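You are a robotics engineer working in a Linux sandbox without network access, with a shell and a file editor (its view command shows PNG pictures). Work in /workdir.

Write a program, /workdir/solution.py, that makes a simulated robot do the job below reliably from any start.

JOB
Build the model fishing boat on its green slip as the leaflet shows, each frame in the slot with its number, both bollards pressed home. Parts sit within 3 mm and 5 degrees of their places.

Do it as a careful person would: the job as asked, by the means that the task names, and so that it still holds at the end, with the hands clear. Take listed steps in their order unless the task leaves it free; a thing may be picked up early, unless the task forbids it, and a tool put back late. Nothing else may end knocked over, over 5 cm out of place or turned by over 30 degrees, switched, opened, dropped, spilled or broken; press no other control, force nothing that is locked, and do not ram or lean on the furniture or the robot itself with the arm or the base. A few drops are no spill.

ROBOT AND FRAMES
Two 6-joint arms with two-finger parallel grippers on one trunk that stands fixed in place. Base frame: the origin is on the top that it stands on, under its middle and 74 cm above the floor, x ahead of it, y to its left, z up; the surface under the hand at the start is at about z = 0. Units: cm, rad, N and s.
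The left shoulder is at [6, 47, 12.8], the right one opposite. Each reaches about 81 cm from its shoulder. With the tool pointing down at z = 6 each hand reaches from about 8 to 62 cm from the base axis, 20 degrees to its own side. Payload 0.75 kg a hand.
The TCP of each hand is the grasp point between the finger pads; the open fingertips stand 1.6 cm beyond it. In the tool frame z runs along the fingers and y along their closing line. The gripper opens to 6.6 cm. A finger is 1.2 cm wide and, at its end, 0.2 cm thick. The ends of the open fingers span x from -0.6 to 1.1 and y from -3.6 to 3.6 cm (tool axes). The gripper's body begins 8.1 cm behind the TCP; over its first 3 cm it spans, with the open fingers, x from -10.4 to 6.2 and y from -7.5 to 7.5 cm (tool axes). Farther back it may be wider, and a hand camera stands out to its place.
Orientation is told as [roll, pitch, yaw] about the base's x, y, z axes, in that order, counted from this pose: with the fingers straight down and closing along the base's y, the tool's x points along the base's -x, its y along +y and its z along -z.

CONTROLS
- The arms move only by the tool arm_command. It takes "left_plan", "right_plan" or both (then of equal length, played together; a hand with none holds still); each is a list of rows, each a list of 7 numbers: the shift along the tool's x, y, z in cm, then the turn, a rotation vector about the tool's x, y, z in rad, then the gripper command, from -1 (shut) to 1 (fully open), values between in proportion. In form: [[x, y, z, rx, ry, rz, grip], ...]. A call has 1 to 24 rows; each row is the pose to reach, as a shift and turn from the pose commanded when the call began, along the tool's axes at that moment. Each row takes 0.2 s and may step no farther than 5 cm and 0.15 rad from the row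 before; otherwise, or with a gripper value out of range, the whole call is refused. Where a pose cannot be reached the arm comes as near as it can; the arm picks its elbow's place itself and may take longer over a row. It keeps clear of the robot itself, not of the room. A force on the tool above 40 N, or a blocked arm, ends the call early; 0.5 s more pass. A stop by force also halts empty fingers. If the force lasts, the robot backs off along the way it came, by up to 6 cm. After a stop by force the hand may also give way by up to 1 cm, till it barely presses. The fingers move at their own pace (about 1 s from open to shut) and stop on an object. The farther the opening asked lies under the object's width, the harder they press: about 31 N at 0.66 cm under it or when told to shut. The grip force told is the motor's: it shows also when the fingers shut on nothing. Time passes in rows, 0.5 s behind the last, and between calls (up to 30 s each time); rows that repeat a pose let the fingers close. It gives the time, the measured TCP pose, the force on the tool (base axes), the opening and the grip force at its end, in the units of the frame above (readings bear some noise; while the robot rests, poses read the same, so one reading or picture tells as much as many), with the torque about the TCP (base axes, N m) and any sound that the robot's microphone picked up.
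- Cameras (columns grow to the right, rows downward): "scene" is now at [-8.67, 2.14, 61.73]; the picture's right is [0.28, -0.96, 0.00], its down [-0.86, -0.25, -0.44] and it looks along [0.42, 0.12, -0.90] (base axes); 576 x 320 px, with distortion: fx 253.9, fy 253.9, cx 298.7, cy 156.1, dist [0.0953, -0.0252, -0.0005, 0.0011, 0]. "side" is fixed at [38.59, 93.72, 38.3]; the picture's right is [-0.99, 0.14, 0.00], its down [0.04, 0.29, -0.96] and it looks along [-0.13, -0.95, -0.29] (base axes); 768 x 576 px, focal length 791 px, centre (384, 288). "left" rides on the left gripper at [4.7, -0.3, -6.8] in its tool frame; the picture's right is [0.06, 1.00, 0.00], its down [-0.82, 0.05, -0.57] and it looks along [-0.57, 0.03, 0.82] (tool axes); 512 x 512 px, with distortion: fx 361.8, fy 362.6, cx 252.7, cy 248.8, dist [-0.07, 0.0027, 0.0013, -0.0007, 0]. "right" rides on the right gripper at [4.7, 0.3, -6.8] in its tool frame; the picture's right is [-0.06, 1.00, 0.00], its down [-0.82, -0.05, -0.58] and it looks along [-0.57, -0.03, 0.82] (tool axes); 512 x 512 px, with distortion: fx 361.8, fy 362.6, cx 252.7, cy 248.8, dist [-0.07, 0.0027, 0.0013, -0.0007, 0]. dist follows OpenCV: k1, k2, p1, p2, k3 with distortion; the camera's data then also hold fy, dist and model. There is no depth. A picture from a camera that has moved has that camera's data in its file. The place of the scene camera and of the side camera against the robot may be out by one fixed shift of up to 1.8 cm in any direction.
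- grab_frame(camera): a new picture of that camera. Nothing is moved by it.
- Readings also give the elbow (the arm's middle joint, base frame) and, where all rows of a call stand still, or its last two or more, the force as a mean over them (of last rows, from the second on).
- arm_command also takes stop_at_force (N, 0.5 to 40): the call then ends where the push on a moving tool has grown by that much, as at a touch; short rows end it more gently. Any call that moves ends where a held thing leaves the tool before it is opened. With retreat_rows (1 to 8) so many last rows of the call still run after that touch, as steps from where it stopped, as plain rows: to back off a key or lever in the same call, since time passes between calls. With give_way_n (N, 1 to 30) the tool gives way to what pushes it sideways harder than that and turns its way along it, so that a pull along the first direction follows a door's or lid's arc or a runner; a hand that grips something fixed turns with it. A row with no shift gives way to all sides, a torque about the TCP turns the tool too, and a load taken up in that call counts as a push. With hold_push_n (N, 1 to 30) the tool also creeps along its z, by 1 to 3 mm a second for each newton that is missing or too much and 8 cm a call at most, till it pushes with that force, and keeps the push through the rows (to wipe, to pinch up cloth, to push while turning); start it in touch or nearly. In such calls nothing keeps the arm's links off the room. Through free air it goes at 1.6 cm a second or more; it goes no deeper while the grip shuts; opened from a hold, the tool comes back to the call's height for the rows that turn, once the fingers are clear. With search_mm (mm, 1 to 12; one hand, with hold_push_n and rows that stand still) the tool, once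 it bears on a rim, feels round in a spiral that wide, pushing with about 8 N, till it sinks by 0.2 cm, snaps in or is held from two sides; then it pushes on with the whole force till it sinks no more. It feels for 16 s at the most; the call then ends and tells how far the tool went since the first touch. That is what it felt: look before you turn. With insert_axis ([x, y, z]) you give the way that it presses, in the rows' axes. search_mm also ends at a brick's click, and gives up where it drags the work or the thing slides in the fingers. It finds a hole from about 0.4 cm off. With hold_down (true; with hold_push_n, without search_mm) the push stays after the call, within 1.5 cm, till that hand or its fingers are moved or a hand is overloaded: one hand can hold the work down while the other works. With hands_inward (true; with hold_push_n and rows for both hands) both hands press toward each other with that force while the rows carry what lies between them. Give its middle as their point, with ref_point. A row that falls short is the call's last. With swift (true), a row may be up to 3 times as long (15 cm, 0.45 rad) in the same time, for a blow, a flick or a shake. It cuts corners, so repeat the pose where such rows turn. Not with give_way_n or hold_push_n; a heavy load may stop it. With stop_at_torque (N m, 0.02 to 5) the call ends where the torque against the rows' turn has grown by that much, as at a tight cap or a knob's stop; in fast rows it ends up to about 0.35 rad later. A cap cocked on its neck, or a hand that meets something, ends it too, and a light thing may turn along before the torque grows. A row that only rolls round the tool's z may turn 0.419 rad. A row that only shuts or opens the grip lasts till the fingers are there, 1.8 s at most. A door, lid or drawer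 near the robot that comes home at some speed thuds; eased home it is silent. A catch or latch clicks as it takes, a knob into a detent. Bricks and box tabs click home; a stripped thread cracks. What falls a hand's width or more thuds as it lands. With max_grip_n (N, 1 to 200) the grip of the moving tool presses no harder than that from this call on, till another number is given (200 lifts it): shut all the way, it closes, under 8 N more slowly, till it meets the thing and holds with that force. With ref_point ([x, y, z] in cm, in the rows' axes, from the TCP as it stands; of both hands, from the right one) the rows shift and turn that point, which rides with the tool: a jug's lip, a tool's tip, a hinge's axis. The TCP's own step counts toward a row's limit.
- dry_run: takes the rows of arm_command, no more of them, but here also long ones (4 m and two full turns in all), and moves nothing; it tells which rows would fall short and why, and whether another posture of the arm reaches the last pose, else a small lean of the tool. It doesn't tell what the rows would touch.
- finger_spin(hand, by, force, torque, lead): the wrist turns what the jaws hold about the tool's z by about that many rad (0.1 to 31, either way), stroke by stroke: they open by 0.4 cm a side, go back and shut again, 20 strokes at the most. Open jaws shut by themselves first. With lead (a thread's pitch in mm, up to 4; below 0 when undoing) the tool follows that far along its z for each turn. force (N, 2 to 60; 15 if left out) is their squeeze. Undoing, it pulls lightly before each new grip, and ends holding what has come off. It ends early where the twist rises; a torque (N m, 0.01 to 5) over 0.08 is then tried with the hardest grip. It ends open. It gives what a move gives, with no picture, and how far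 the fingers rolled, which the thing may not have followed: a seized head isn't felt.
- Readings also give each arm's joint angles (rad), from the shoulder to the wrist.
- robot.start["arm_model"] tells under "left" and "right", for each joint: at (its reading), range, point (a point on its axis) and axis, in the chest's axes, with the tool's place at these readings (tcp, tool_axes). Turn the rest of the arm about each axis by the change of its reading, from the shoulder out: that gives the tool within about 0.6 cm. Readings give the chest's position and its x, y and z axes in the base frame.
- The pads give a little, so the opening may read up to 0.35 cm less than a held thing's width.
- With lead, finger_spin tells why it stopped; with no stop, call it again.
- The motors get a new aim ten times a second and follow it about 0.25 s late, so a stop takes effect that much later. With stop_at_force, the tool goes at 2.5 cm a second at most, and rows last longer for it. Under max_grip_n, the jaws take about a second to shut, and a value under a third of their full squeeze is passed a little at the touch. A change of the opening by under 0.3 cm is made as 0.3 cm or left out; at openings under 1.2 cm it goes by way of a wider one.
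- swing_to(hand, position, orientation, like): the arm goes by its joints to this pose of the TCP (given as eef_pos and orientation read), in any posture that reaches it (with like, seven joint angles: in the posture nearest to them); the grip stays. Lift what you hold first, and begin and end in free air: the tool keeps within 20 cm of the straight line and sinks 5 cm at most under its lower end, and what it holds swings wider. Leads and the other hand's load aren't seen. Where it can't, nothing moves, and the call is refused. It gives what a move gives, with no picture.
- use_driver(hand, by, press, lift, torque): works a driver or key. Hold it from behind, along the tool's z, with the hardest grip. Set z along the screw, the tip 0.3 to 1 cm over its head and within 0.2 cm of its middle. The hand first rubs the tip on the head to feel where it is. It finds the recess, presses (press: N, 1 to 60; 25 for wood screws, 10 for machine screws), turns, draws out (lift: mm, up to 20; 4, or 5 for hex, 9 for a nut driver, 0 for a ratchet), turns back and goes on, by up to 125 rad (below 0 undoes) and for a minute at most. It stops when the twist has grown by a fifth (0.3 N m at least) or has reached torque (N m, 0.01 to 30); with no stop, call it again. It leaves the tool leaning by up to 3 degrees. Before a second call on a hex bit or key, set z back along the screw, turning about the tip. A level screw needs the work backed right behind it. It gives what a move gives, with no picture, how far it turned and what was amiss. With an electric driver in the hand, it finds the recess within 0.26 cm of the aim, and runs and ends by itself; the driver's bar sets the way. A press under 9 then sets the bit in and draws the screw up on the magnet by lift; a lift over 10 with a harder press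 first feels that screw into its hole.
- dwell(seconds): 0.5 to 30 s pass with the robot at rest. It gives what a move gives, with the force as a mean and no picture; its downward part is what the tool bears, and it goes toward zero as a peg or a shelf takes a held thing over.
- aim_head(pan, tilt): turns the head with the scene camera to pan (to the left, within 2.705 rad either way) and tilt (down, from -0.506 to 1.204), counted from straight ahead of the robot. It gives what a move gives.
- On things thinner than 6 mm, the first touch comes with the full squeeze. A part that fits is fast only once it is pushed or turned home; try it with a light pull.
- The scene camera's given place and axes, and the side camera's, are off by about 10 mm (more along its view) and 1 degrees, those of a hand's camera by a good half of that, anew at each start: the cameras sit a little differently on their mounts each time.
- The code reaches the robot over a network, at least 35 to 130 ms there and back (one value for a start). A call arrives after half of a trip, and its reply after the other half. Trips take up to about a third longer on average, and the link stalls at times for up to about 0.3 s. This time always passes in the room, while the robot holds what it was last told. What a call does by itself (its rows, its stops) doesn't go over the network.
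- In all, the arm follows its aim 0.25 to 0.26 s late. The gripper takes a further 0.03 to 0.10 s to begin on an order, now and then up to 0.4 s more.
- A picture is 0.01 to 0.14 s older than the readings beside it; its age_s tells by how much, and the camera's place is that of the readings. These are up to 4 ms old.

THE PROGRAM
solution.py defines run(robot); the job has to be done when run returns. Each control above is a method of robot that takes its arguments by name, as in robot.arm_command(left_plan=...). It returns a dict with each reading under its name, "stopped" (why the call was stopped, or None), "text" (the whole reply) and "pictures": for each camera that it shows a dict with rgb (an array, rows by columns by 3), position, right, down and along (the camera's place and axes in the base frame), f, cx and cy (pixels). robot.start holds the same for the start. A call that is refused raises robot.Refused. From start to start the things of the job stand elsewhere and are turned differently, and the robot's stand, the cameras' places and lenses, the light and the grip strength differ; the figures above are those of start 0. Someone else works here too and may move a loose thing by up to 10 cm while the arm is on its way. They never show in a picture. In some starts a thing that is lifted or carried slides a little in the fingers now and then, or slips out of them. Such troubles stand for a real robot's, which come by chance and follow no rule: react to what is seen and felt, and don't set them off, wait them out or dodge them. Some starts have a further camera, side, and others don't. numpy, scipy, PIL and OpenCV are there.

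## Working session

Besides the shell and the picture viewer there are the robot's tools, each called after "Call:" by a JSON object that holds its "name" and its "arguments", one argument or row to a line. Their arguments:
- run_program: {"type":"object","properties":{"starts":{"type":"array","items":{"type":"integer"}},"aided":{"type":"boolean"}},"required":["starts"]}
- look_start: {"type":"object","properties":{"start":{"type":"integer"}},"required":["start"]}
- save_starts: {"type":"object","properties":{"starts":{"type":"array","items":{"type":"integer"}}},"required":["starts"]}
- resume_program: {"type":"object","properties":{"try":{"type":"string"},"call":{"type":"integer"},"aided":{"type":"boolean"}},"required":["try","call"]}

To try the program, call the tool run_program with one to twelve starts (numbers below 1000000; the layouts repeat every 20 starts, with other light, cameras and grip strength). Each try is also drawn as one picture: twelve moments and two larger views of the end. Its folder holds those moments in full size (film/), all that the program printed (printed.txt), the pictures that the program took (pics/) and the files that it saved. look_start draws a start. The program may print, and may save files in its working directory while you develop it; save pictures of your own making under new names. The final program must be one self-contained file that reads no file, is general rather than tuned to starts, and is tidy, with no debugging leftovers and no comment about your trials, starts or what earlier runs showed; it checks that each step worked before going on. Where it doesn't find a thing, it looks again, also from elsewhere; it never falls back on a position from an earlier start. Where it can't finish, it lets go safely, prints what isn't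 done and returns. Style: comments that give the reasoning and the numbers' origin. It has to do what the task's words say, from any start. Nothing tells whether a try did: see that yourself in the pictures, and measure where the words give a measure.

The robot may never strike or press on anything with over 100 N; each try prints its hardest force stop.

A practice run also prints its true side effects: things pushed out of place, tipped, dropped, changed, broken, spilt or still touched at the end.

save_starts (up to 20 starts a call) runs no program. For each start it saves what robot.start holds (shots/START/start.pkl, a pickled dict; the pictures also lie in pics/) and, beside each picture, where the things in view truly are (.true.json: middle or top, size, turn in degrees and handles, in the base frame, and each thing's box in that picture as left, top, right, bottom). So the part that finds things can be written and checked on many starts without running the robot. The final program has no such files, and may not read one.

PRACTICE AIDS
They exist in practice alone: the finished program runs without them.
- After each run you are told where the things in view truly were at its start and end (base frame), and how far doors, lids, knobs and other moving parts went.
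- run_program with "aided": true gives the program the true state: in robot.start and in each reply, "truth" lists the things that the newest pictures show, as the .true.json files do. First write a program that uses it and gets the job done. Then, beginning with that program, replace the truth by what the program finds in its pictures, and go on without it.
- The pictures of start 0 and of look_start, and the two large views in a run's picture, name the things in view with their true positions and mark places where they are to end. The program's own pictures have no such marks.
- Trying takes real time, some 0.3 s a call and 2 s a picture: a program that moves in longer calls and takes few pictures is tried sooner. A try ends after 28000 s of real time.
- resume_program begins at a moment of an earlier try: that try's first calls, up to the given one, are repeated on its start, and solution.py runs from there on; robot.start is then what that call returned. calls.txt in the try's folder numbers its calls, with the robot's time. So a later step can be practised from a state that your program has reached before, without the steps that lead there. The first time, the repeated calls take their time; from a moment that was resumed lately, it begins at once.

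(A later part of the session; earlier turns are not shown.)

```bash
cd /workdir && cat src/sight.py src/belief.py
```

```text
import cv2
from mesh import *


THIRD = np.full(3, 1 / 3, np.float32)


class Picture:
    def __init__(self, data):
        self.rgb = data['rgb']
        self.soft = cv2.GaussianBlur(self.rgb.astype(np.float32), (0, 0), 0.7)
        self.logs = {}
        self.f = np.array([data['f'], data.get('fy', data['f'])])
        self.c = np.array([data['cx'], data['cy']])
        self.dist = np.array(data.get('dist', np.zeros(5)), float)
        self.size = np.array(self.rgb.shape[1::-1])
        self.told = pose(data['position'], Rot.from_matrix(
            np.column_stack([data['right'], data['down'], data['along']])).as_matrix())
        self.span = np.abs(self.rays(np.array([[0, 0], self.size]))[:, :2]).max(0)

    def project(self, Q):
        depth = Q[..., 2].clip(1e-3)
        x, y = Q[..., 0] / depth, Q[..., 1] / depth
        k1, k2, p1, p2, k3 = self.dist.tolist()
        r2 = (x * x + y * y).clip(max=3)
        s = 1 + r2 * (k1 + r2 * (k2 + r2 * k3))
        return np.stack([x * s + 2 * p1 * x * y + p2 * (r2 + 2 * x * x),
                         y * s + 2 * p2 * x * y + p1 * (r2 + 2 * y * y)], -1) * self.f + self.c

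    def blurred(self, scale):
        if scale not in self.logs:
            self.logs[scale] = np.log(cv2.GaussianBlur(self.soft, (0, 0), 0.45 * scale) + 12)
        return self.logs[scale]

    def rays(self, uv):
        flat = (np.asarray(uv, float).reshape(-1, 1, 2) - self.c) / self.f
        return np.insert(cv2.undistortPoints(flat, np.eye(3), self.dist)[:, 0], 2, 1, axis=1)


class View:
    """The meshes as one camera sees them."""

    def __init__(self, picture, camera, bodies):
        self.picture, self.camera = picture, camera
        to_camera = inv(camera)
        self.names, tris, paints, ups, owners, edges, ends, owner = [], [], [], [], [], [], [], []
        self.walls = np.array([[1, 0, picture.span[0]], [-1, 0, picture.span[0]],
                               [0, 1, picture.span[1]], [0, -1, picture.span[1]]])
        self.walls /= np.linalg.norm(self.walls, axis=1, keepdims=True)
        for name, mesh, T in bodies:
            C = to_camera @ T
            if (self.walls @ apply(C, mesh.centre)).min() < -mesh.radius:
                continue
            V = apply(C, mesh.V)
            front = ((mesh.N @ C[:3, :3].T) * V[mesh.F[:, 0]]).sum(1) < 0
            a, b = front[mesh.E[:, 2]], front[mesh.E[:, 3]]
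            E = mesh.E[(a != b) | (a & b & mesh.sharp), :2]
            tris.append(V[mesh.F[front]])
            paints.append(mesh.paint[front])
            ups.append(mesh.N[front] @ T[2, :3])
            owners.append(np.full(front.sum(), len(self.names)))
            edges.append(V[E])
            ends.append(E)
            owner.append(np.full(len(E), len(self.names)))
            self.names.append(name)
        tris = np.concatenate(tris)
        keep = (tris @ self.walls.T).max(1).min(1) > 0
        self.tris, self.paint, self.up, self.tri_owner = tris[keep], *(np.concatenate(x)[keep] for x in (paints, ups, owners))
        self.edges, self.ends, self.edge_owner = map(np.concatenate, (edges, ends, owner))
        a, b, c = self.tris.transpose(1, 0, 2)
        self.sides = np.stack([np.cross(b, a), np.cross(c, b), np.cross(a, c)], 1)
        self.volume = (self.sides[:, 0] * c).sum(1)
        flat = self.tris[..., :2] / self.tris[..., 2:].clip(1e-3)
        self.lo, self.hi = flat.min(1).astype(np.float32), flat.max(1).astype(np.float32)

    def cast(self, rays, shifts=(0,), margin=0.0):
        """Depth and face of the first hit of each ray, for each of a few small shifts of the rays."""
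        x, y = rays[:, :1].astype(np.float32), rays[:, 1:2].astype(np.float32)
        lo, hi = self.lo - np.float32(margin), self.hi + np.float32(margin)
        i, f = np.nonzero((x > lo[:, 0]) & (x < hi[:, 0]) & (y > lo[:, 1]) & (y < hi[:, 1]))
        out = []
        for shift in shifts:
            w = np.einsum('nij,nj->ni', self.sides[f], (rays + shift)[i])
            hit = w.min(1) >= 0
            z = self.volume[f[hit]] / w[hit].sum(1).clip(1e-12)
            order = np.argsort(-z)
            depth, face = np.full(len(rays), 1e3), np.full(len(rays), -1)
            depth[i[hit][order]], face[i[hit][order]] = z[order], f[hit][order]
            out.append((depth, face))
        return out

    def shade(self, face):
        return LOG_COLOUR[self.paint[face]] + np.log(0.5 + 0.5 * self.up[face].clip(-0.4, 1))[:, None]

    def sample_of(self, owners, gap):
        """At most some 300 samples of these bodies."""
        S = self.sample(4, gap, owners)
        return pick(S, slice(None, None, len(S['P']) // 300 + 1))

    def sample(self, spacing, gap=2.0, owners=None):
        """Points on the visible edges, with what the model expects on either side."""
        pic = self.picture
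        A, B = self.edges[:, 0], self.edges[:, 1]
        da, db = A @ self.walls.T - 0.02, B @ self.walls.T - 0.02
        cut = da / np.where(da == db, 1, da - db)
        t0, t1 = np.where(da < 0, cut, 0).max(1), np.where(db < 0, cut, 1).min(1)
        wanted = True if owners is None else np.isin(self.edge_owner, owners)
        e = np.flatnonzero(wanted & (t1 > t0) & ~((da < 0) & (db < 0)).any(1))
        A, B, t0, t1 = A[e], B[e], t0[e], t1[e]
        P0, P1 = A + (B - A) * t0[:, None], A + (B - A) * t1[:, None]
        length = np.linalg.norm(P0[:, :2] / P0[:, 2:] - P1[:, :2] / P1[:, 2:], axis=1) * pic.f[0]
        count = np.diff(np.round(np.r_[0, np.cumsum(length / spacing)])).astype(int)
        k = np.repeat(np.arange(len(e)), count)
        s = (np.arange(len(k)) - (np.cumsum(count) - count)[k] + 0.5) / count[k]
        s = s * P0[k, 2] / (s * P0[k, 2] + (1 - s) * P1[k, 2])
        t = t0[k] + (t1 - t0)[k] * s
        along = (B - A)[k]
        Q = A[k] + along * t[:, None]
        uv = pic.project(Q)
        ok = (uv > 4).all(1) & (uv < pic.size - 5).all(1) & (Q[:, 2] > 1.5)
        k, t, along, Q, uv = k[ok], t[ok], along[ok], Q[ok], uv[ok]
        motion = np.stack([pic.project(Q + 1e-3 * axis) - uv for axis in np.eye(3)], 2) * 1e3
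        normal = np.einsum('nij,nj->ni', motion, along)[:, ::-1] * (1, -1)
        normal /= np.linalg.norm(normal, axis=1, keepdims=True).clip(1e-9)
        step = np.insert(normal * gap / pic.f, 2, 0, axis=1)
        (depth, _), (z0, f0), (z1, f1) = self.cast(Q / Q[:, 2:], (0, -step, step), 1.25 * gap / pic.f[0])
        owner = self.edge_owner[e[k]]
        hidden = (depth < Q[:, 2] - 0.04)
        for z, f in ((z0, f0), (z1, f1)):
            hidden |= (z < Q[:, 2] - 0.6) & (self.tri_owner[f] != owner)
        unknown = (f0 < 0) | (f1 < 0) | (self.paint[f0] == PAINT['unknown']) | (self.paint[f1] == PAINT['unknown'])
        expect = np.where(unknown[:, None], 0, self.shade(f1) - self.shade(f0))
        blank = ~unknown & (np.abs(expect).max(1) < 0.03) & (np.abs(z1 - z0) < 0.4) & (np.abs(self.up[f0]) > 0.9)
        blank |= (self.paint[f0] == PAINT['robot']) & (self.paint[f1] == PAINT['robot']) & (f0 >= 0) & (f1 >= 0)
        ok = ~hidden & ~blank
        pull = np.einsum('nij,ni->nj', motion, normal) @ self.camera[:3, :3].T
        P = apply(self.camera, Q)
        return dict(uv=uv[ok], normal=normal[ok], expect=expect[ok], owner=owner[ok], P=P[ok], unknown=unknown[ok],
                    twist=np.hstack([pull, np.cross(P, pull)])[ok], ends=self.ends[e[k]][ok], t=t[ok])


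def likeness(step, expect, unknown):
    """How well a step in log colour across an edge agrees with the step that the model expects."""
    light, want_light = step @ THIRD, expect @ THIRD
    tint, want_tint = step - light[..., None], expect - want_light[..., None]
    tinted = np.linalg.norm(want_tint, axis=-1)
    by_tint = np.einsum('...c,...c', tint, 2.0 * want_tint / tinted.clip(0.2)[..., None])
    by_tint = np.where(unknown, np.sqrt(np.einsum('...c,...c', tint, tint)), by_tint)
    trust = ((np.abs(want_light) - 0.1) / 0.4).clip(0, 1)
    by_light = np.maximum(light * (np.sign(want_light) * (0.7 + 0.3 * trust)), np.abs(light) * (0.7 * (1 - trust)))
    return (by_tint + by_light * (1 - 0.6 * (tinted / 0.4).clip(0, 1))).clip(0)


def agreement(picture, camera, S, twists, scale):
    """Share of the sampled edges that the picture shows, for each of many motions of the samples."""
    centre = S['P'].mean(0)
    turn = Rot.from_rotvec(twists[:, 3:]).as_matrix()
    shift = centre + twists[:, :3] + np.cross(twists[:, 3:], centre) - camera[:3, 3]
    Q = (S['P'] - centre) @ (turn.transpose(0, 2, 1) @ camera[:3, :3]) + (shift @ camera[:3, :3])[:, None]
    uv = picture.project(Q.astype(np.float32)).astype(np.float32)
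    across = (S['normal'] * scale).astype(np.float32)
    a, b = (cv2.remap(picture.blurred(scale), uv + k * across, None, cv2.INTER_LINEAR, borderMode=cv2.BORDER_REPLICATE)
            for k in (-1, 1))
    expect = S['expect'].astype(np.float32)
    s = likeness(b - a, expect, S['unknown'])
    full = 0.1 + 0.3 * np.linalg.norm(expect, axis=1)
    return (s / (s + full)) @ full / full.sum()


def search(picture, camera, samples, spread, rng, count=600):
    """The motion spread @ u (u about standard normal) that lays the samples best on the picture's edges.

    samples(scale) gives the edge samples for a blur of that many pixels; the blur shrinks with the swarm."""
    S = samples(2)
    pixels = np.linalg.svd(S['twist'] @ spread / np.sqrt(len(S['P'])), full_matrices=False)
    size, ways = pixels[1], pixels[2]
    swarm = rng.standard_normal((2 * count, len(size))) * 1.3
    swarm[0] = 0
    for scale in (8, 6, 4, 3, 2, 1.5):
        if scale > max(size[0], 2):
            continue
        S = samples(scale)
        score = agreement(picture, camera, S, swarm @ ways @ spread.T, scale) - 0.002 * (swarm ** 2).sum(1)
        best = swarm[np.argsort(-score)[:count // 20]]
        swarm = np.repeat(best, 20, axis=0)
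        jitter = rng.standard_normal(swarm.shape) * np.minimum(0.4 * scale / size.clip(1e-6), 0.5)
        jitter[::20] = 0
        swarm += jitter
    return best[0] @ ways, score.max()


def pick(S, keep):
    return {key: value[keep] for key, value in S.items()}


def edge_profiles(picture, S, reach):
    """How much the picture looks like each sample's edge at each offset along its normal."""
    d = np.arange(-reach - 2, reach + 3, dtype=np.float32)
    n = S['normal'].astype(np.float32)
    line = S['uv'].astype(np.float32)[:, None] + n[:, None] * d[:, None]
    side = (n[:, ::-1] * np.float32((1.5, -1.5)))[:, None]
    I = sum(cv2.remap(picture.soft, line + k * side, None, cv2.INTER_LINEAR, borderMode=cv2.BORDER_REPLICATE)
            for k in (-1, 0, 1)) / 3
    level = (I[:, 4:] + I[:, :-4]) / 2 + 12
    G = (I[:, 3:-1] - I[:, 1:-3]) / level
    strength = likeness(G, S['expect'][:, None], S['unknown'][:, None])
    raw = strength * level.mean(2)
    mid, before, after = raw[:, 1:-1], raw[:, :-2], raw[:, 2:]
    peak = (mid > before) & (mid >= after)
    where = d[3:-3] + 0.5 * (before - after) / np.minimum(before + after - 2 * mid, -1e-6) * peak
    s = strength[:, 1:-1]
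    return where, np.where(peak, s * s / (s * s + 0.08 ** 2), 0)


def match(where, score, offset, width):
    """The likeliest edge near each predicted offset, and its weight."""
    fit = score * np.exp(-0.5 * ((where - offset[:, None]) / np.reshape(width, (-1, 1))) ** 2)
    k = fit.argmax(1)
    rows = np.arange(len(k))
    best = fit[rows, k]
    return where[rows, k], best * best / (fit.sum(1) + 1e-6)
import copy
from scipy.linalg import block_diag
from sight import *
from kit import *

# ---- What the robot believes ----


def about(T, centre):
    """Maps a shift and turn about a point, in the board's axes, to the same motion in T's axes."""
    return adjoint(inv(T) @ pose(centre))


def weigh(S, weight):
    """The weighted transpose of one body's edge samples, for least squares.

    Errors of shape and shading are shared by a body's edges, so no number of them says more than about 0.1 mm
    and 0.1 degrees."""
    W = S['twist'].T * weight
    floor = adjoint(pose(S['P'].mean(0))) * np.repeat((0.008, 0.0015), 3)
    return np.linalg.solve(np.eye(6) + W @ S['twist'] @ floor @ floor.T, W)


class Belief:
    """One Kalman filter over the robot's place, the errors of its arms and cameras, and the pose of every part.

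    The tools truly lie several degrees from where they are read. Fixed joint offsets, sag under gravity and the
    camera's seat explain that to about 0.5 mm; the rest is play, which is forgotten as a joint moves."""

    PLAY = np.array([0.0015, 0.0015, 0.0015, 0.002, 0.002, 0.002])

    def __init__(self, stand, start):
        self.value, self.at, self.cov = {}, {}, np.zeros((0, 0))
        self.q, self.width, self.holder = {}, {}, {}
        self.rng = np.random.default_rng(0)
        self.add('stand', stand, [1.5, 1.5, 0.1, 0.002, 0.002, 0.03])
        for hand in HANDS:
            self.q[hand], self.width[hand] = joints(start, hand), start[hand + '_width']
            mount = inv(fk(hand, self.q[hand])) @ Picture(start['pictures'][hand]).told
            self.add(hand + ' mount', mount, [0.3, 0.3, 0.6, 0.008, 0.008, 0.008])
            self.add(hand + ' offset', np.zeros(6), [0.015, 0.015, 0.02, 0.025, 0.03, 0.03])
            self.add(hand + ' sag', np.zeros(6), [1e-4, 0.01, 0.01, 0.01, 0.01, 1e-4])
            self.add(hand + ' play', np.zeros(6), self.PLAY)
            self.add(hand + ' jaws', np.zeros(2), [0.015, 0.015])

    def add(self, name, value, sigma):
        """Enters a quantity anew, unrelated to all others."""
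        if name not in self.at:
            n = len(self.cov)
            self.at[name] = slice(n, n + len(sigma))
            self.cov = np.pad(self.cov, (0, len(sigma)))
        k = self.at[name]
        self.value[name] = value
        self.cov[k], self.cov[:, k] = 0, 0
        self.cov[k, k] = np.diag(np.square(sigma))

    def place(self, name, T, shift, turn):
        """Enters a part that lies loose at about T, to within a shift and a turn in the board's axes."""
        self.holder[name] = None
        self.add(name, T, np.full(6, 1e-4))
        self.loosen(name, shift, turn)

    def forget(self, name):
        self.holder.pop(name, None)

    def loosen(self, name, shift, turn, frame=None):
        """A part may have shifted and turned by this much, in the given frame or else about its own middle."""
        T = self.pose(name)
        A = about(T, apply(T, MESHES[name].centre)) if frame is None else adjoint(inv(T) @ frame)
        L = A * np.r_[np.broadcast_to(shift, 3), np.broadcast_to(turn, 3)]
        self.cov[self.at[name], self.at[name]] += L @ L.T

    def fade(self, name, keep, sigma):
        k = self.at[name]
        keep = np.broadcast_to(keep, self.value[name].shape)
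        self.value[name] = self.value[name] * keep
        self.cov[k] *= keep[:, None]
        self.cov[:, k] *= keep
        self.cov[k, k] += np.diag((1 - keep ** 2) * np.square(sigma))

    def copy(self):
        twin = copy.copy(self)
        for name in ('value', 'at', 'cov', 'q', 'width', 'holder'):
            setattr(twin, name, getattr(self, name).copy())
        return twin

    def read(self, hand, q, width=None):
        self.fade(hand + ' play', np.exp(-np.abs(q - self.q[hand]) / 0.03), self.PLAY)
        self.q[hand] = q
        if width is not None:
            self.fade(hand + ' jaws', np.exp(-abs(width - self.width[hand]) / 0.1), 0.015)
            self.width[hand] = width

    def hand_over(self, name, hand):
        """From now on the part rides with this hand, or with the board if hand is None."""
        T, before = self.pose(name), self.twist(name)
        self.holder[name] = hand
        self.value[name] = inv(self.tool(hand)) @ T if hand else T
        F = np.eye(len(self.cov))
        F[self.at[name]] = adjoint(inv(T)) @ (before - self.tool_twist(hand) if hand else before)
        self.cov = F @ self.cov @ F.T

    def held(self, hand):
        return next((name for name, holder in self.holder.items() if holder == hand), None)

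    # Poses in the board's frame

    @staticmethod
    def load(hand, q):
        """Gravity's torque on each joint, as a share of its greatest, for equal masses at elbow, wrist and hand."""
        frames, J = links(hand, q), joint_twists(hand, q)
        masses = ((2, frames[2][:3, 3]), (3, frames[3][:3, 3]), (6, apply(frames[6], (0, 0, -11))))
        torque = sum(-(J[2] + J[3] * p[1] - J[4] * p[0]) * (np.arange(6) < n) for n, p in masses)
        return torque / (1, 150, 70, 9, 9, 1)

    def error(self, hand, q):
        return self.value[hand + ' offset'] + self.value[hand + ' sag'] * self.load(hand, q) + self.value[hand + ' play']

    def angles(self, hand):
        return self.q[hand] + self.error(hand, self.q[hand])

    def tool(self, hand):
        return self.value['stand'] @ fk(hand, self.angles(hand))

    def camera(self, hand):
        return self.tool(hand) @ self.value[hand + ' mount']

    def pose(self, name):
        hand = self.holder[name]
        return self.tool(hand) @ self.value[name] if hand else self.value[name]

    def solve(self, hand, T):
        """The true joint angles that put the tool at T."""
        return ik(hand, inv(self.value['stand']) @ T)

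    # How each pose moves with the filter's state, as a motion about the board's origin

    def tool_twist(self, hand):
        A = np.zeros((6, len(self.cov)))
        A[:, self.at['stand']] = adjoint(self.value['stand'])
        J = adjoint(self.value['stand']) @ joint_twists(hand, self.angles(hand))
        A[:, self.at[hand + ' offset']] = A[:, self.at[hand + ' play']] = J
        A[:, self.at[hand + ' sag']] = J * self.load(hand, self.q[hand])
        return A

    def twist(self, name):
        hand = self.holder.get(name) or next((h for h in HANDS if name.startswith(h)), None)
        A = self.tool_twist(hand) if hand else np.zeros((6, len(self.cov)))
        if name in self.holder:
            A[:, self.at[name]] = adjoint(self.pose(name))
        elif name.endswith('camera'):
            A[:, self.at[hand + ' mount']] = adjoint(self.camera(hand))
        elif 'finger' in name:
            A[:3, self.at[hand + ' jaws'].start + name.endswith('-')] = self.tool(hand)[:3, 1]
        return A

    def doubt(self, name, against='board', point=None):
        """Standard deviations of a part's place and turn against another body, in the board's axes."""
        point = apply(self.pose(name), MESHES[name].centre) if point is None else point
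        A = adjoint(pose(-np.asarray(point))) @ (self.twist(name) - self.twist(against))
        return np.sqrt(np.einsum('ij,jk,ik->i', A, self.cov, A).clip(0))

    def bodies(self, eye):
        out = [(name, MESHES[name], np.eye(4)) for name in ('table', 'leaflet', 'board')]
        out += [(name, MESHES[name], self.pose(name)) for name in self.holder]
        for hand in HANDS:
            frames = self.value['stand'] @ np.array(links(hand, self.angles(hand)))
            for k, side in enumerate('+-'):
                y = (0.5 - k) * self.width[hand] + self.value[hand + ' jaws'][k]
                out.append((f'{hand} finger {side}', MESHES['finger ' + side], frames[6] @ pose((0, y, 0))))
            if hand != eye:
                out += [('arm', mesh, frames[link] @ T) for link, mesh, T in ARM_MESHES]
        return out

    def shift(self, base, step):
        for name, k in self.at.items():
            self.value[name] = base[name] @ nudge(step[k]) if base[name].ndim == 2 else base[name] + step[k]

    def tell(self, A, residual, sigma):
        """An ordinary measurement: A times the state's error was found to be residual, give or take sigma."""
        gain = self.cov @ A.T @ np.linalg.inv(A @ self.cov @ A.T + np.diag(np.square(sigma)))
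        self.shift(dict(self.value), gain @ residual)
        self.cov = self.cov - gain @ A @ self.cov

    # Pictures

    def view(self, picture, hand):
        view = View(picture, self.camera(hand), self.bodies(hand))
        eye = self.twist(hand + ' camera')
        view.twists = np.array([self.twist(name) - eye for name in view.names])
        return view

    def foresee(self, picture, hand, q):
        """The belief as it would be after a picture from joint angles q that showed just what is expected."""
        twin = self.copy()
        twin.read(hand, q - self.error(hand, q))
        view = twin.view(picture, hand)
        S = view.sample(8)
        contrast = (np.abs(S['expect']).max(1) / 0.5).clip(0, 1) ** 2
        seen = np.flatnonzero(np.bincount(S['owner'], contrast, len(view.names)) > 3)
        if len(seen):
            M = block_diag(*(weigh(pick(S, mine), 0.5 * contrast[mine]) @ S['twist'][mine]
                             for mine in S['owner'] == seen[:, None]))
            A = np.concatenate(view.twists[seen])
            AP = A @ twin.cov
            twin.cov -= AP.T @ np.linalg.solve(np.eye(len(M)) + M @ AP @ A.T, M @ AP)
        return twin

    def acquire(self, picture, hand):
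        """Wide search: a step of the state that brings every doubtful body to within a pixel or two of its picture.

        First the hand's own fingers, which fix the camera's seat, then the board with all that is sure on it,
        which fixes the arm, then the other hand and each doubtful part by itself."""
        base, cov, step = dict(self.value), self.cov, np.zeros(len(self.cov))
        view = self.view(picture, hand)
        S = view.sample(8)
        parts = [name for name in view.names if name in self.holder]
        sure = [name for name in parts if not self.holder[name]
                and (self.doubt(name) * np.repeat((1, MESHES[name].radius), 3)).max() < 0.25]
        groups = [[f'{hand} finger +', f'{hand} finger -'], ['board'] + sure]
        groups += [[name] for name in parts if name not in sure]
        groups += [[f'{other(hand)} finger +', f'{other(hand)} finger -']]
        for group in groups:
            owners = [view.names.index(name) for name in group if name in view.names]
            mine = pick(S, np.isin(S['owner'], owners))
            if len(mine['P']) < 8:
                continue
            A = view.twists[owners[0]]
            size, ways = np.linalg.eigh(A @ cov @ A.T)
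            spread = ways * np.sqrt(size.clip(1e-12))
            J = mine['twist'] @ spread / np.sqrt(len(mine['P']))
            if np.linalg.norm(J) < 1.8:
                continue
            u, _ = search(picture, view.camera, lambda scale: view.sample_of(owners, scale), spread, self.rng)
            J = np.linalg.qr(J, mode='r')
            H, found = J @ np.linalg.solve(spread, A), J @ u
            gain = cov @ H.T @ np.linalg.inv(H @ cov @ H.T + 0.4 ** 2 * np.eye(len(H)))
            step, cov = step + gain @ found, cov - gain @ H @ cov
            self.shift(base, step)
            view = self.view(picture, hand)
            S = view.sample(8)
        self.value = base
        return step

    def see(self, picture, hand):
        """Takes a picture in. What it does not bear out is loosened and fitted again, and the better fit is kept."""
        for arm in HANDS:
            self.fade(arm + ' play', 0.96, self.PLAY)
        for name in self.holder:
            self.loosen(name, 0.003, 0.0007)
        prior = dict(self.value), self.cov.copy()
        support = self.fit(picture, hand)
        for scale in (1, 2.5):
            poor = [name for name, (share, count) in support.items() if share < 0.6 and count >= 15]
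            if not poor:
                break
            best = self.value, self.cov, self.seen
            self.value, self.cov = dict(prior[0]), prior[1].copy()
            for name in poor:
                arm = next((h for h in HANDS if name.startswith(h)), hand)
                if name in self.holder:
                    self.loosen(name, *scale * np.array((0.2, 0.06) if self.holder[name] else (0.1, 0.025)))
                elif name == 'board' or arm != hand:
                    k = self.at[arm + ' play']
                    self.cov[k, k] += np.diag((2 * scale * self.PLAY) ** 2)
            again = self.fit(picture, hand)
            gain = sum((again[name][0] - share) * count for name, (share, count) in support.items() if name in again)
            if gain > 0.1 * min(support[name][1] for name in poor) + 4:
                support = again
            else:
                self.value, self.cov, self.seen = best
        return support

    def fit(self, picture, hand):
        """Fits everything in view to the picture's edges.

        Returns, for each body in view, the share of its clear edges that the picture bears out, and their number."""
        step = self.acquire(picture, hand)
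        base = dict(self.value)
        size, ways = np.linalg.eigh(self.cov)
        L = ways * np.sqrt(size.clip(1e-14))
        u = np.linalg.solve(L, step)
        for widths, least in (((3, 2.2, 1.6), 0), ((1.6, 1.2, 1, 1), 0.3)):
            self.shift(base, L @ u)
            view, origin = self.view(picture, hand), u
            S = view.sample(4)
            where, score = edge_profiles(picture, S, int(2.5 * widths[0] + 2))
            A, owner = view.twists @ L, S['owner']
            clear = (np.abs(S['expect']).max(1) > 0.25) | S['unknown']
            for width in widths:
                offset = (S['twist'] * (A @ (u - origin))[owner]).sum(1)
                found, weight = match(where, score, offset, width)
                weight = weight / (1 + ((found - offset) / width) ** 2)
                H, g, support = np.eye(len(u)), np.zeros(len(u)), {}
                for k, name in enumerate(view.names):
                    mine = owner == k
                    if (mine & clear).sum() < 4:
                        continue
                    support[name] = ((weight[mine & clear] > 0.25).mean(), (mine & clear).sum())
                    if support[name][0] < least:
                        continue
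                    J, W = S['twist'][mine], weigh(pick(S, mine), weight[mine] / (1.3 * width) ** 2)
                    H += A[k].T @ W @ J @ A[k]
                    g += A[k].T @ W @ (found[mine] + J @ A[k] @ origin)
                u = np.linalg.solve(H, g)
        self.shift(base, L @ u)
        self.cov = L @ np.linalg.solve(H, L.T)
        self.seen = S, found - offset, weight
        return support
```

```bash
cd /workdir && cat src/room.py src/arm.py src/grasp.py
```

```text
from functools import lru_cache
from scipy.spatial import cKDTree
from belief import *

# ---- Keeping clear ----
# The things in the room are clouds of points, the moving arm and its load are balls.

FINE, COARSE = 0.25, 0.9
TIP = np.array([0.29, 0, 1.6])                       # the middle of the fingertips' ends, in the tool's frame
WIDEST = 6.6
LEVER = np.array([45, 45, 35, 15, 20, 10])           # about how far (cm) a radian of each joint moves the hand

# The leaflet at its nearest, and (in the base frame) the head's post and an arm's foot.
LEAFLET = Mesh().prism([(27.3, 0), (43, 29), (50, 0)], 1, -24, 24, 'unknown').done()
POST = Mesh().turned(0, 0, [(7, 0), (7, 9), (3.5, 13), (3.5, 60)], 'robot').done()
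FOOT = Mesh().turned(0, 0, [(10.5, 0), (10.5, 2), (7.5, 2.5), (7.5, 16)], 'robot').done()


@lru_cache(maxsize=None)
def cloud(mesh, spacing):
    """Points about this far apart all over a mesh."""
    rows = []
    for corners in mesh.V[mesh.F]:
        k = np.linalg.norm(corners - np.roll(corners, 1, 0), axis=1).argmax()
        a, b, c = corners[k - 1], corners[k], corners[k - 2]
        base = np.linalg.norm(b - a)
        for t in np.linspace(0, 1, int(np.linalg.norm(np.cross(b - a, c - a)) / base / spacing) + 2):
            s = np.linspace(0, 1, int(base * (1 - t) / spacing) + 2)[:, None]
            rows.append((a + (b - a) * s) * (1 - t) + c * t)
    P = np.concatenate(rows)
    return P[np.unique(np.round(P / spacing), axis=0, return_index=True)[1]]


def finger_balls():
    """Balls (x, y, z, radius) that fill the finger on the tool's +y side, with the gripper shut."""
    corners = MESHES['finger +'].V[:-8].reshape(-1, 4, 3)[::-1]
    balls, z = [], 1.5
    while z > -7:
        back, front, inner, outer = (np.interp(z, corners[:, 0, 2], corners[:, k, axis])
                                     for k, axis in ((0, 0), (1, 0), (0, 1), (2, 1)))
        r = max((outer - inner) / 2, 0.1)
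        balls += [(x, (inner + outer) / 2, z, 1.1 * r) for x in np.linspace(back + 0.8 * r, front - 0.8 * r, 4)]
        z -= max(1.4 * r, 0.3)
    return np.array(balls)


def arm_balls():
    """For each link, balls that fill its boxes, with 0.5 cm to spare because those are known only roughly."""
    balls = {}
    for link, middle, size, pitch in ARM_BOXES[:-1]:
        count = np.round(np.array(size) / min(size)).astype(int)
        cells = (np.indices(count).reshape(3, -1).T + 0.5) / count - 0.5
        centres = apply(pose(middle, rot(EY * pitch)), cells * size)
        balls.setdefault(link, []).append(np.insert(centres, 3, 0.43 * np.linalg.norm(size / count) + 0.5, axis=1))
    return {link: np.concatenate(rows) for link, rows in balls.items()}


FINGER_BALLS, ARM_BALLS = finger_balls(), arm_balls()


def jaw_balls(opening):
    one = FINGER_BALLS + (0, opening / 2, 0, 0)
    return np.vstack([one, one * (1, -1, 1, 1)])


def gap(tree, centres, radii, cap):
    """The least gap, up to cap, between a cloud or the table and each of many sets of balls."""
    d = tree.query(centres, eps=0.05, distance_upper_bound=cap + radii.max())[0]
    return (np.minimum(d, centres[..., 2]) - radii).min(-1).clip(max=cap)


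def between(a, b, step=1.0):
    """Joint angles from a to b, so close that the hand moves about one step (cm) from each to the next."""
    return np.linspace(a, b, int(np.linalg.norm((b - a) * LEVER) / step) + 2)


class Room:
    """What one arm has to keep clear of: the board, the given parts, the robot's stand and perhaps the other arm."""

    def __init__(self, belief, hand, parts, partner=()):
        """parts are pairs of a name and a pose, partner pairs of the other arm's joint angles and its opening."""
        self.hand, self.stand, self.rng = hand, belief.value['stand'], belief.rng
        small = [(MESHES['board'], np.eye(4))] + [(MESHES[name], T) for name, T in parts]
        large = [(LEAFLET, np.eye(4)), (POST, self.stand)]
        large += [(FOOT, self.stand @ pose(SHOULDER[h] * (1, 1, 0))) for h in HANDS]
        for q, opening in partner:
            frames = self.stand @ np.array(links(other(hand), q))
            small += [(MESHES['finger ' + side], frames[6] @ pose((0, y * opening, 0))) for side, y in zip('+-', (0.5, -0.5))]
            large += [(mesh, frames[link] @ T) for link, mesh, T in ARM_MESHES]
        self.fine, self.coarse = (
            cKDTree(np.concatenate([apply(T, cloud(mesh, spacing)) for mesh, T in small]
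                                   + [apply(T, cloud(mesh, COARSE)) for mesh, T in large]), 32, False, False, False)
            for spacing in (FINE, COARSE))

    def clearance(self, q, opening, load=None, cap=0.8):
        """How far (cm, up to cap) the arm is from everything at each row of joint angles.

        load is a held part's name and its pose in the tool's frame."""
        frames = [self.stand @ T for T in links(self.hand, q)]
        centres = [apply(frames[link], balls[:, :3]) for link, balls in ARM_BALLS.items()]
        radii = [balls[:, 3] for balls in ARM_BALLS.values()]
        least = gap(self.coarse, np.concatenate(centres, -2), np.concatenate(radii), cap)
        # A wrist that is bent far brings the hand's body against the forearm, which is 3.5 cm in radius.
        outer = ARM_BALLS[6][np.hypot(*ARM_BALLS[6].T[:2]) > 5]
        body = apply(inv(frames[3]) @ frames[6], outer[:, :3])
        body[..., 2] = body[..., 2].clip(0)
        least = np.minimum(least, 3 * (np.linalg.norm(body, axis=-1) - outer[:, 3] - 3.5).min(-1))
        balls = jaw_balls(opening)
        if load:
            balls = np.vstack([balls, np.insert(apply(load[1], cloud(MESHES[load[0]], COARSE)), 3, 0.2, axis=1)])
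        todo = least > 0
        tree = self.fine if cap < 1 else self.coarse
        least[todo] = np.minimum(least[todo], gap(tree, apply(frames[6][todo], balls[:, :3]), balls[:, 3], cap))
        return least

    def route(self, a, b, opening, load=None, margin=2.0):
        """Corners of a way from a to b in joint space, or None. Two trees grow from the ends till they meet.

        The moving arm trails and sags by about 1 cm, hence the margin; near a tight end it may be less."""
        ends = np.array([a, b])
        tight, least_slack = self.clearance(ends, opening, load, margin) - 0.3, min(slack(ends).min(), 0.05) - 0.01

        def free(p, q):
            """The points of the straight way from p toward q, up to the first that is too close."""
            way = between(p, q)
            need = (tight + 0.1 * np.linalg.norm((way[:, None] - ends) * LEVER, axis=2)).min(1).clip(max=margin - 0.01)
            bad = np.flatnonzero((self.clearance(way, opening, load, margin) < need) | (slack(way) < least_slack))
            return (way[:max(bad[0] - 1, 1)], False) if len(bad) else (way, True)

        if free(a, b)[1]:
            return [a, b]
        trees = [[[a]], [[b]]]
        for attempt in range(150):
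            mine, theirs = trees[attempt % 2], trees[1 - attempt % 2]
            # Most obstacles are passed by going up and drawing the arm in, so the trees grow that way at first.
            T = fk(self.hand, ends[attempt % 2] + (ends[1 - attempt % 2] - ends[attempt % 2]) * self.rng.random() ** 4
                   * (attempt > 3))
            T[2, 3] += self.rng.uniform(4, 9 + attempt / 3)
            goal = ik(self.hand, T) + self.rng.standard_normal(6) * min(attempt / 100, 0.6)
            goal = goal.clip(LOWEST + 0.05, HIGHEST - 0.05)
            for tree in (mine, theirs):
                branch = min(tree, key=lambda way: np.linalg.norm((way[-1] - goal) * LEVER))
                way, through = free(branch[-1], goal)
                goal = way[-1]
                tree.append(branch + [goal])
            if through:
                corners = trees[0][-1] + trees[1][-1][-2::-1]
                for pull in (1, 0.5, 1, 0.5, 0.25):
                    for k in range(len(corners) - 2, 0, -1):
                        q = corners[k] + pull * ((corners[k - 1] + corners[k + 1]) / 2 - corners[k])
                        if free(corners[k - 1], q)[1] and free(q, corners[k + 1])[1]:
                            corners[k:k + 1] = [q] * (pull < 1)
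                return corners
        return None
from room import *

# ---- Moving the arms ----


class Trouble(Exception):
    """A step did not go as planned."""


class Arm:
    """Drives one arm by its joint angles, since that is where sag and friction act."""

    # From moves in free air (rad): how far each joint hangs under its full load, and trails when it has moved.
    SAG = np.array([0, -0.027, -0.008, -0.012, -0.010, 0])
    DRAG = np.array([0.0035, 0.007, 0.006, 0.003, 0.003, 0.004])

    def __init__(self, robot, belief, hand):
        self.robot, self.belief, self.hand = robot, belief, hand
        self.aim, self.grip, self.trim, self.reply = belief.q[hand], 1.0, np.zeros(6), robot.start

    def note(self, reply):
        self.reply = reply
        for hand in HANDS:
            self.belief.read(hand, joints(reply, hand), reply[hand + '_width'])

    def aims(self, way):
        """The commands that lead the joints from where they are along these true angles."""
        way = np.array(way)
        moves = np.diff(np.vstack([self.belief.angles(self.hand), way]), axis=0)
        pull, aims = np.zeros(6), []
        for q, move in zip(way, moves):
            pull = (pull + move / 0.004).clip(-1, 1)
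            q = q - self.belief.error(self.hand, q)
            aims.append(q + self.SAG * Belief.load(self.hand, q) + self.DRAG * pull + self.trim)
        return aims

    def swing(self, q):
        """Goes to these joint readings by an absolute command, so that the commanded pose is known afterwards."""
        T = fk(self.hand, q)
        turn = Rot.from_matrix(T[:3, :3] @ np.diag([-1.0, 1, -1])).as_euler('xyz')
        self.note(self.robot.swing_to(hand=self.hand, position=T[:3, 3].tolist(), orientation=turn.tolist(),
                                      like=np.insert(q, 2, 0).tolist()))
        self.aim, self.trim = q, np.zeros(6)

    def play(self, aims, **options):
        """Plays one row for each aim."""
        for k in range(0, len(aims), 24):
            T = fk(self.hand, self.aim)
            rows = [difference(T, fk(self.hand, q)).tolist() + [self.grip] for q in aims[k:k + 24]]
            self.note(self.robot.arm_command(**{self.hand + '_plan': rows}, **options))
            self.aim = aims[k + len(rows) - 1]
            q = self.belief.q[self.hand]
            if self.reply['stopped'] or np.linalg.norm((self.aim - q) * LEVER) > 6:
                self.aim = q
                raise Trouble(f"the {self.hand} arm stopped short: {self.reply['stopped']}")

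    def follow(self, way, step):
        """Moves along a close chain of true joint angles, by about step (cm) a row, easing in and out."""
        chain = np.array([self.aim] + self.aims(way))
        T = fk(self.hand, chain)
        length = np.maximum(np.linalg.norm(np.diff(T[:, :3, 3], axis=0), axis=1) / step,
                            np.linalg.norm(rotvec(inv(T[:-1]) @ T[1:]), axis=1) / min(0.05 * step, 0.12))
        length = np.r_[0, np.cumsum(length + 1e-9)]
        count = int(length[-1]) + 3
        pace = np.minimum(np.minimum(np.arange(1, count + 1), np.arange(count, 0, -1)), 2)
        at = np.cumsum(pace) / pace.sum() * length[-1]
        self.play(list(np.column_stack([np.interp(at, length, column) for column in chain.T])))

    def line(self, T):
        """True joint angles along the straight line from where the tool is to T."""
        start = self.belief.tool(self.hand)
        step = difference(start, T)
        count = int(np.linalg.norm(step * (1, 1, 1, 10, 10, 10)) / 0.3) + 1
        way = self.belief.solve(self.hand, np.array([start @ nudge(step * (k + 1) / count) for k in range(count)]))
        if np.abs(np.diff(np.vstack([self.belief.angles(self.hand), way]), axis=0)).max() > 0.3:
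            raise Trouble(f'the {self.hand} arm cannot go straight there')
        return way

    def slide(self, T, step=0.6, learn=True):
        """A straight move. In free air, what it misses by goes into the next command."""
        way = self.line(T)
        moved = np.abs(way[-1] - self.belief.angles(self.hand)) > 0.004
        self.follow(way, step)
        if learn:
            self.trim += (0.6 * np.where(moved, 1, 0.5) * (way[-1] - self.belief.angles(self.hand))).clip(-0.006, 0.006)

    def flick(self, turn):
        """Turns the three wrist joints by a little. A dying shake frees them of their friction."""
        aim = self.aim + np.r_[0, 0, 0, turn]
        self.trim[3:] += 0
        self.play([aim + np.r_[0, 0, 0, 1, 1, 1] * shake for shake in (0.008, -0.007, 0.005, -0.004, 0.002, 0)])

    def jaws(self, opening):
        self.grip = float(np.clip(2 * opening / WIDEST - 1, -1, 1))
        self.play([self.aim])

    def shut(self, force):
        self.grip = -1.0
        self.play([self.aim], max_grip_n=force)
        self.play([self.aim] * 2)
from scipy.spatial.distance import cdist
from arm import *

# ---- Where the parts go, and how they can be held ----

FRAMES = [f'frame {n}' for n in SLOT_Y]
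DECK_TOP = (0, 0, DECK_THICK)
# Each part in the leaflet's order: what it sits on, its place there, and how deep it goes in.
JOINTS = {'keel': ('board', (0, 0, BLOCK_TOP + 0.2), 1.6),
          **{f'frame {n}': ('keel', (0, y, KEEL_HEIGHT - FRAME_HEIGHT), FRAME_HEIGHT) for n, y in SLOT_Y.items()},
          'stringer 1': ('keel', (-NOTCH_X, 2.2, KEEL_HEIGHT - 0.82), 0.82),
          'stringer 2': ('keel', (NOTCH_X, 2.2, KEEL_HEIGHT - 0.82), 0.82),
          'deck': ('keel', (0, 0, KEEL_HEIGHT), 1.35),
          'wheelhouse': ('deck', (0, PLINTH_Y, DECK_THICK), 0.7),
          'hatch': ('deck', (0, COAMING_Y, 0.9), 0.8),
          'funnel': ('deck', (0, PEG_Y, DECK_THICK), 1.3),
          'roof': ('wheelhouse', (0, 0, 3.4), 0.8),
          **{f'bollard {n}': ('deck', (0, y, 0.51), 0.69) for n, y in enumerate(PAD_Y, 1)},
          **{name: ('deck', (0, y, DECK_THICK), 1.4) for name, y in SOCKET_Y.items()}}
AROUND = np.arange(24) * np.pi / 12


def kind(name):
    return name.rstrip(' 123456').split()[-1]


def is_round(name):
    return kind(name) in ('funnel', 'bollard', 'mast')


def turns(name):
    """The turns about its upright that leave a part the same."""
    angles = AROUND if is_round(name) else (0,) if name in ('keel', 'deck') else (0, np.pi)
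    return np.array([pose(R=rot(EZ * angle)) for angle in angles])


def pinches(name):
    """Where a part can be pinched: the point, the closing line, the width, how far the tips go past it, a cost."""
    if name == 'keel':
        return [((0, y, 3.9), EX, 0.5, 0, abs(y) / 4) for y in (-4.4, 0, 4.4)]
    if kind(name) == 'frame':
        return [((x, 0, 3.8), EY, 0.5, 0, 0) for x in (-1.4, 1.4)]
    if kind(name) == 'stringer':
        return [((0, y, 0.3), EX, 0.8, 0, abs(y) / 4) for y in (-2.2, 0, 2.2)]
    if name == 'deck':
        return [((0, COAMING_Y, 1.0), EY, 4.39, 0, 0)]
    if name == 'wheelhouse':
        return [((0, 0, 2.6), EX, 4.8, 0, 0)]
    if name == 'roof':
        return [((0, 0, 1.0), EX, 5.4, 0.4, 0)]
    if name == 'hatch':
        return [((0, 0, 1.0), EX, 4.4, 0.4, 0), ((0, 0, 1.0), EY, 4.8, 0.4, 0)]
    height, width, depth = {'funnel': (3.8, 1.95, 0.6), 'bollard': (1.4, 1.06, 0.1), 'mast': (5.5, 0.78, 0.7)}[kind(name)]
    return [((0, 0, height), rot(EZ * angle) @ EX, width, depth, 0) for angle in AROUND[:12]]


BACK = pose((0, 0, -3.0))           # the fingers come in along their length from this far
SPARE = 1.2                         # and are open this much wider than the part


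@lru_cache(maxsize=None)
def grasps(name):
    """All ways to hold a part: the tool's poses in its frame, the widths and the costs."""
    rows = []
    tree = cKDTree(cloud(MESHES[name], FINE))
    for point, closing, width, depth, cost in pinches(name):
        across = np.cross(closing, EX) if abs(closing[2]) > 0.5 else -EZ
        R = [axes(rot(closing * angle) @ across, sense * closing) for angle in AROUND for sense in (1, -1)]
        G = np.array([pose(point + r @ (EZ * depth - TIP), r) for r in R])
        balls = np.vstack([jaw_balls(width + 0.5), jaw_balls(width + 0.5) - (0, 0, 1.5, 0), ARM_BALLS[6]])
        clear = (tree.query(apply(G, balls[:, :3]), distance_upper_bound=4)[0] - balls[:, 3]).min(1) > 0
        rows += [(g, width, cost) for g in G[clear]]
    return tuple(np.array(column) for column in zip(*rows))


def ease(belief, room, tools, widths, rise):
    """A cost for each of many poses in which the tool takes or leaves a part; infinite where it cannot.

    The open fingers must come in from behind, and the shut ones must be able to go up by rise."""
    hand = room.hand
    q = belief.solve(hand, np.stack([tools, tools @ BACK, pose(rise) @ tools, tools @ pose(BACK[:3, 3] / 2)], 1))
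    free = slack(q - belief.value[hand + ' offset']).min(1)
    cost = np.full(len(tools), np.inf)
    for width in np.unique(widths):
        k = np.flatnonzero((widths == width) & (free > 0.04) & (np.ptp(q, axis=1).max(1) < 0.7))
        if len(k):
            room_left = room.clearance(q[k], min(width + SPARE, WIDEST)).min(1)
            cost[k] = np.where(room_left > 0.1, 0.15 / room_left.clip(0.1) + 0.1 / free[k], np.inf)
    return cost + 0.5 * np.arccos(-tools[:, 2, 2].clip(-1, 1)) ** 2


def hand_balls(opening):
    return np.vstack([jaw_balls(opening), ARM_BALLS[6], ARM_BALLS[4] - (0, 0, HAND, 0)])


def crowding(giver, width, takers, widths):
    """A cost for each of many second hands on a part that one hand holds; infinite where they come too close."""
    mine = hand_balls(width + SPARE)
    centres = apply(giver, mine[:, :3])
    apart = np.zeros(len(takers))
    for k, (G, other_width) in enumerate(zip(takers, widths)):
        theirs = hand_balls(other_width + SPARE)
        apart[k] = (cdist(centres, apply(G, theirs[:, :3])) - mine[:, 3:] - theirs[:, 3]).min()
    # The arms come from opposite sides, so the tools should make a wide angle.
    return np.where(apart > 0.8, 1 / apart.clip(0.8) + 2 * (takers[:, :3, 2] @ giver[:3, 2]).clip(0), np.inf)
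```

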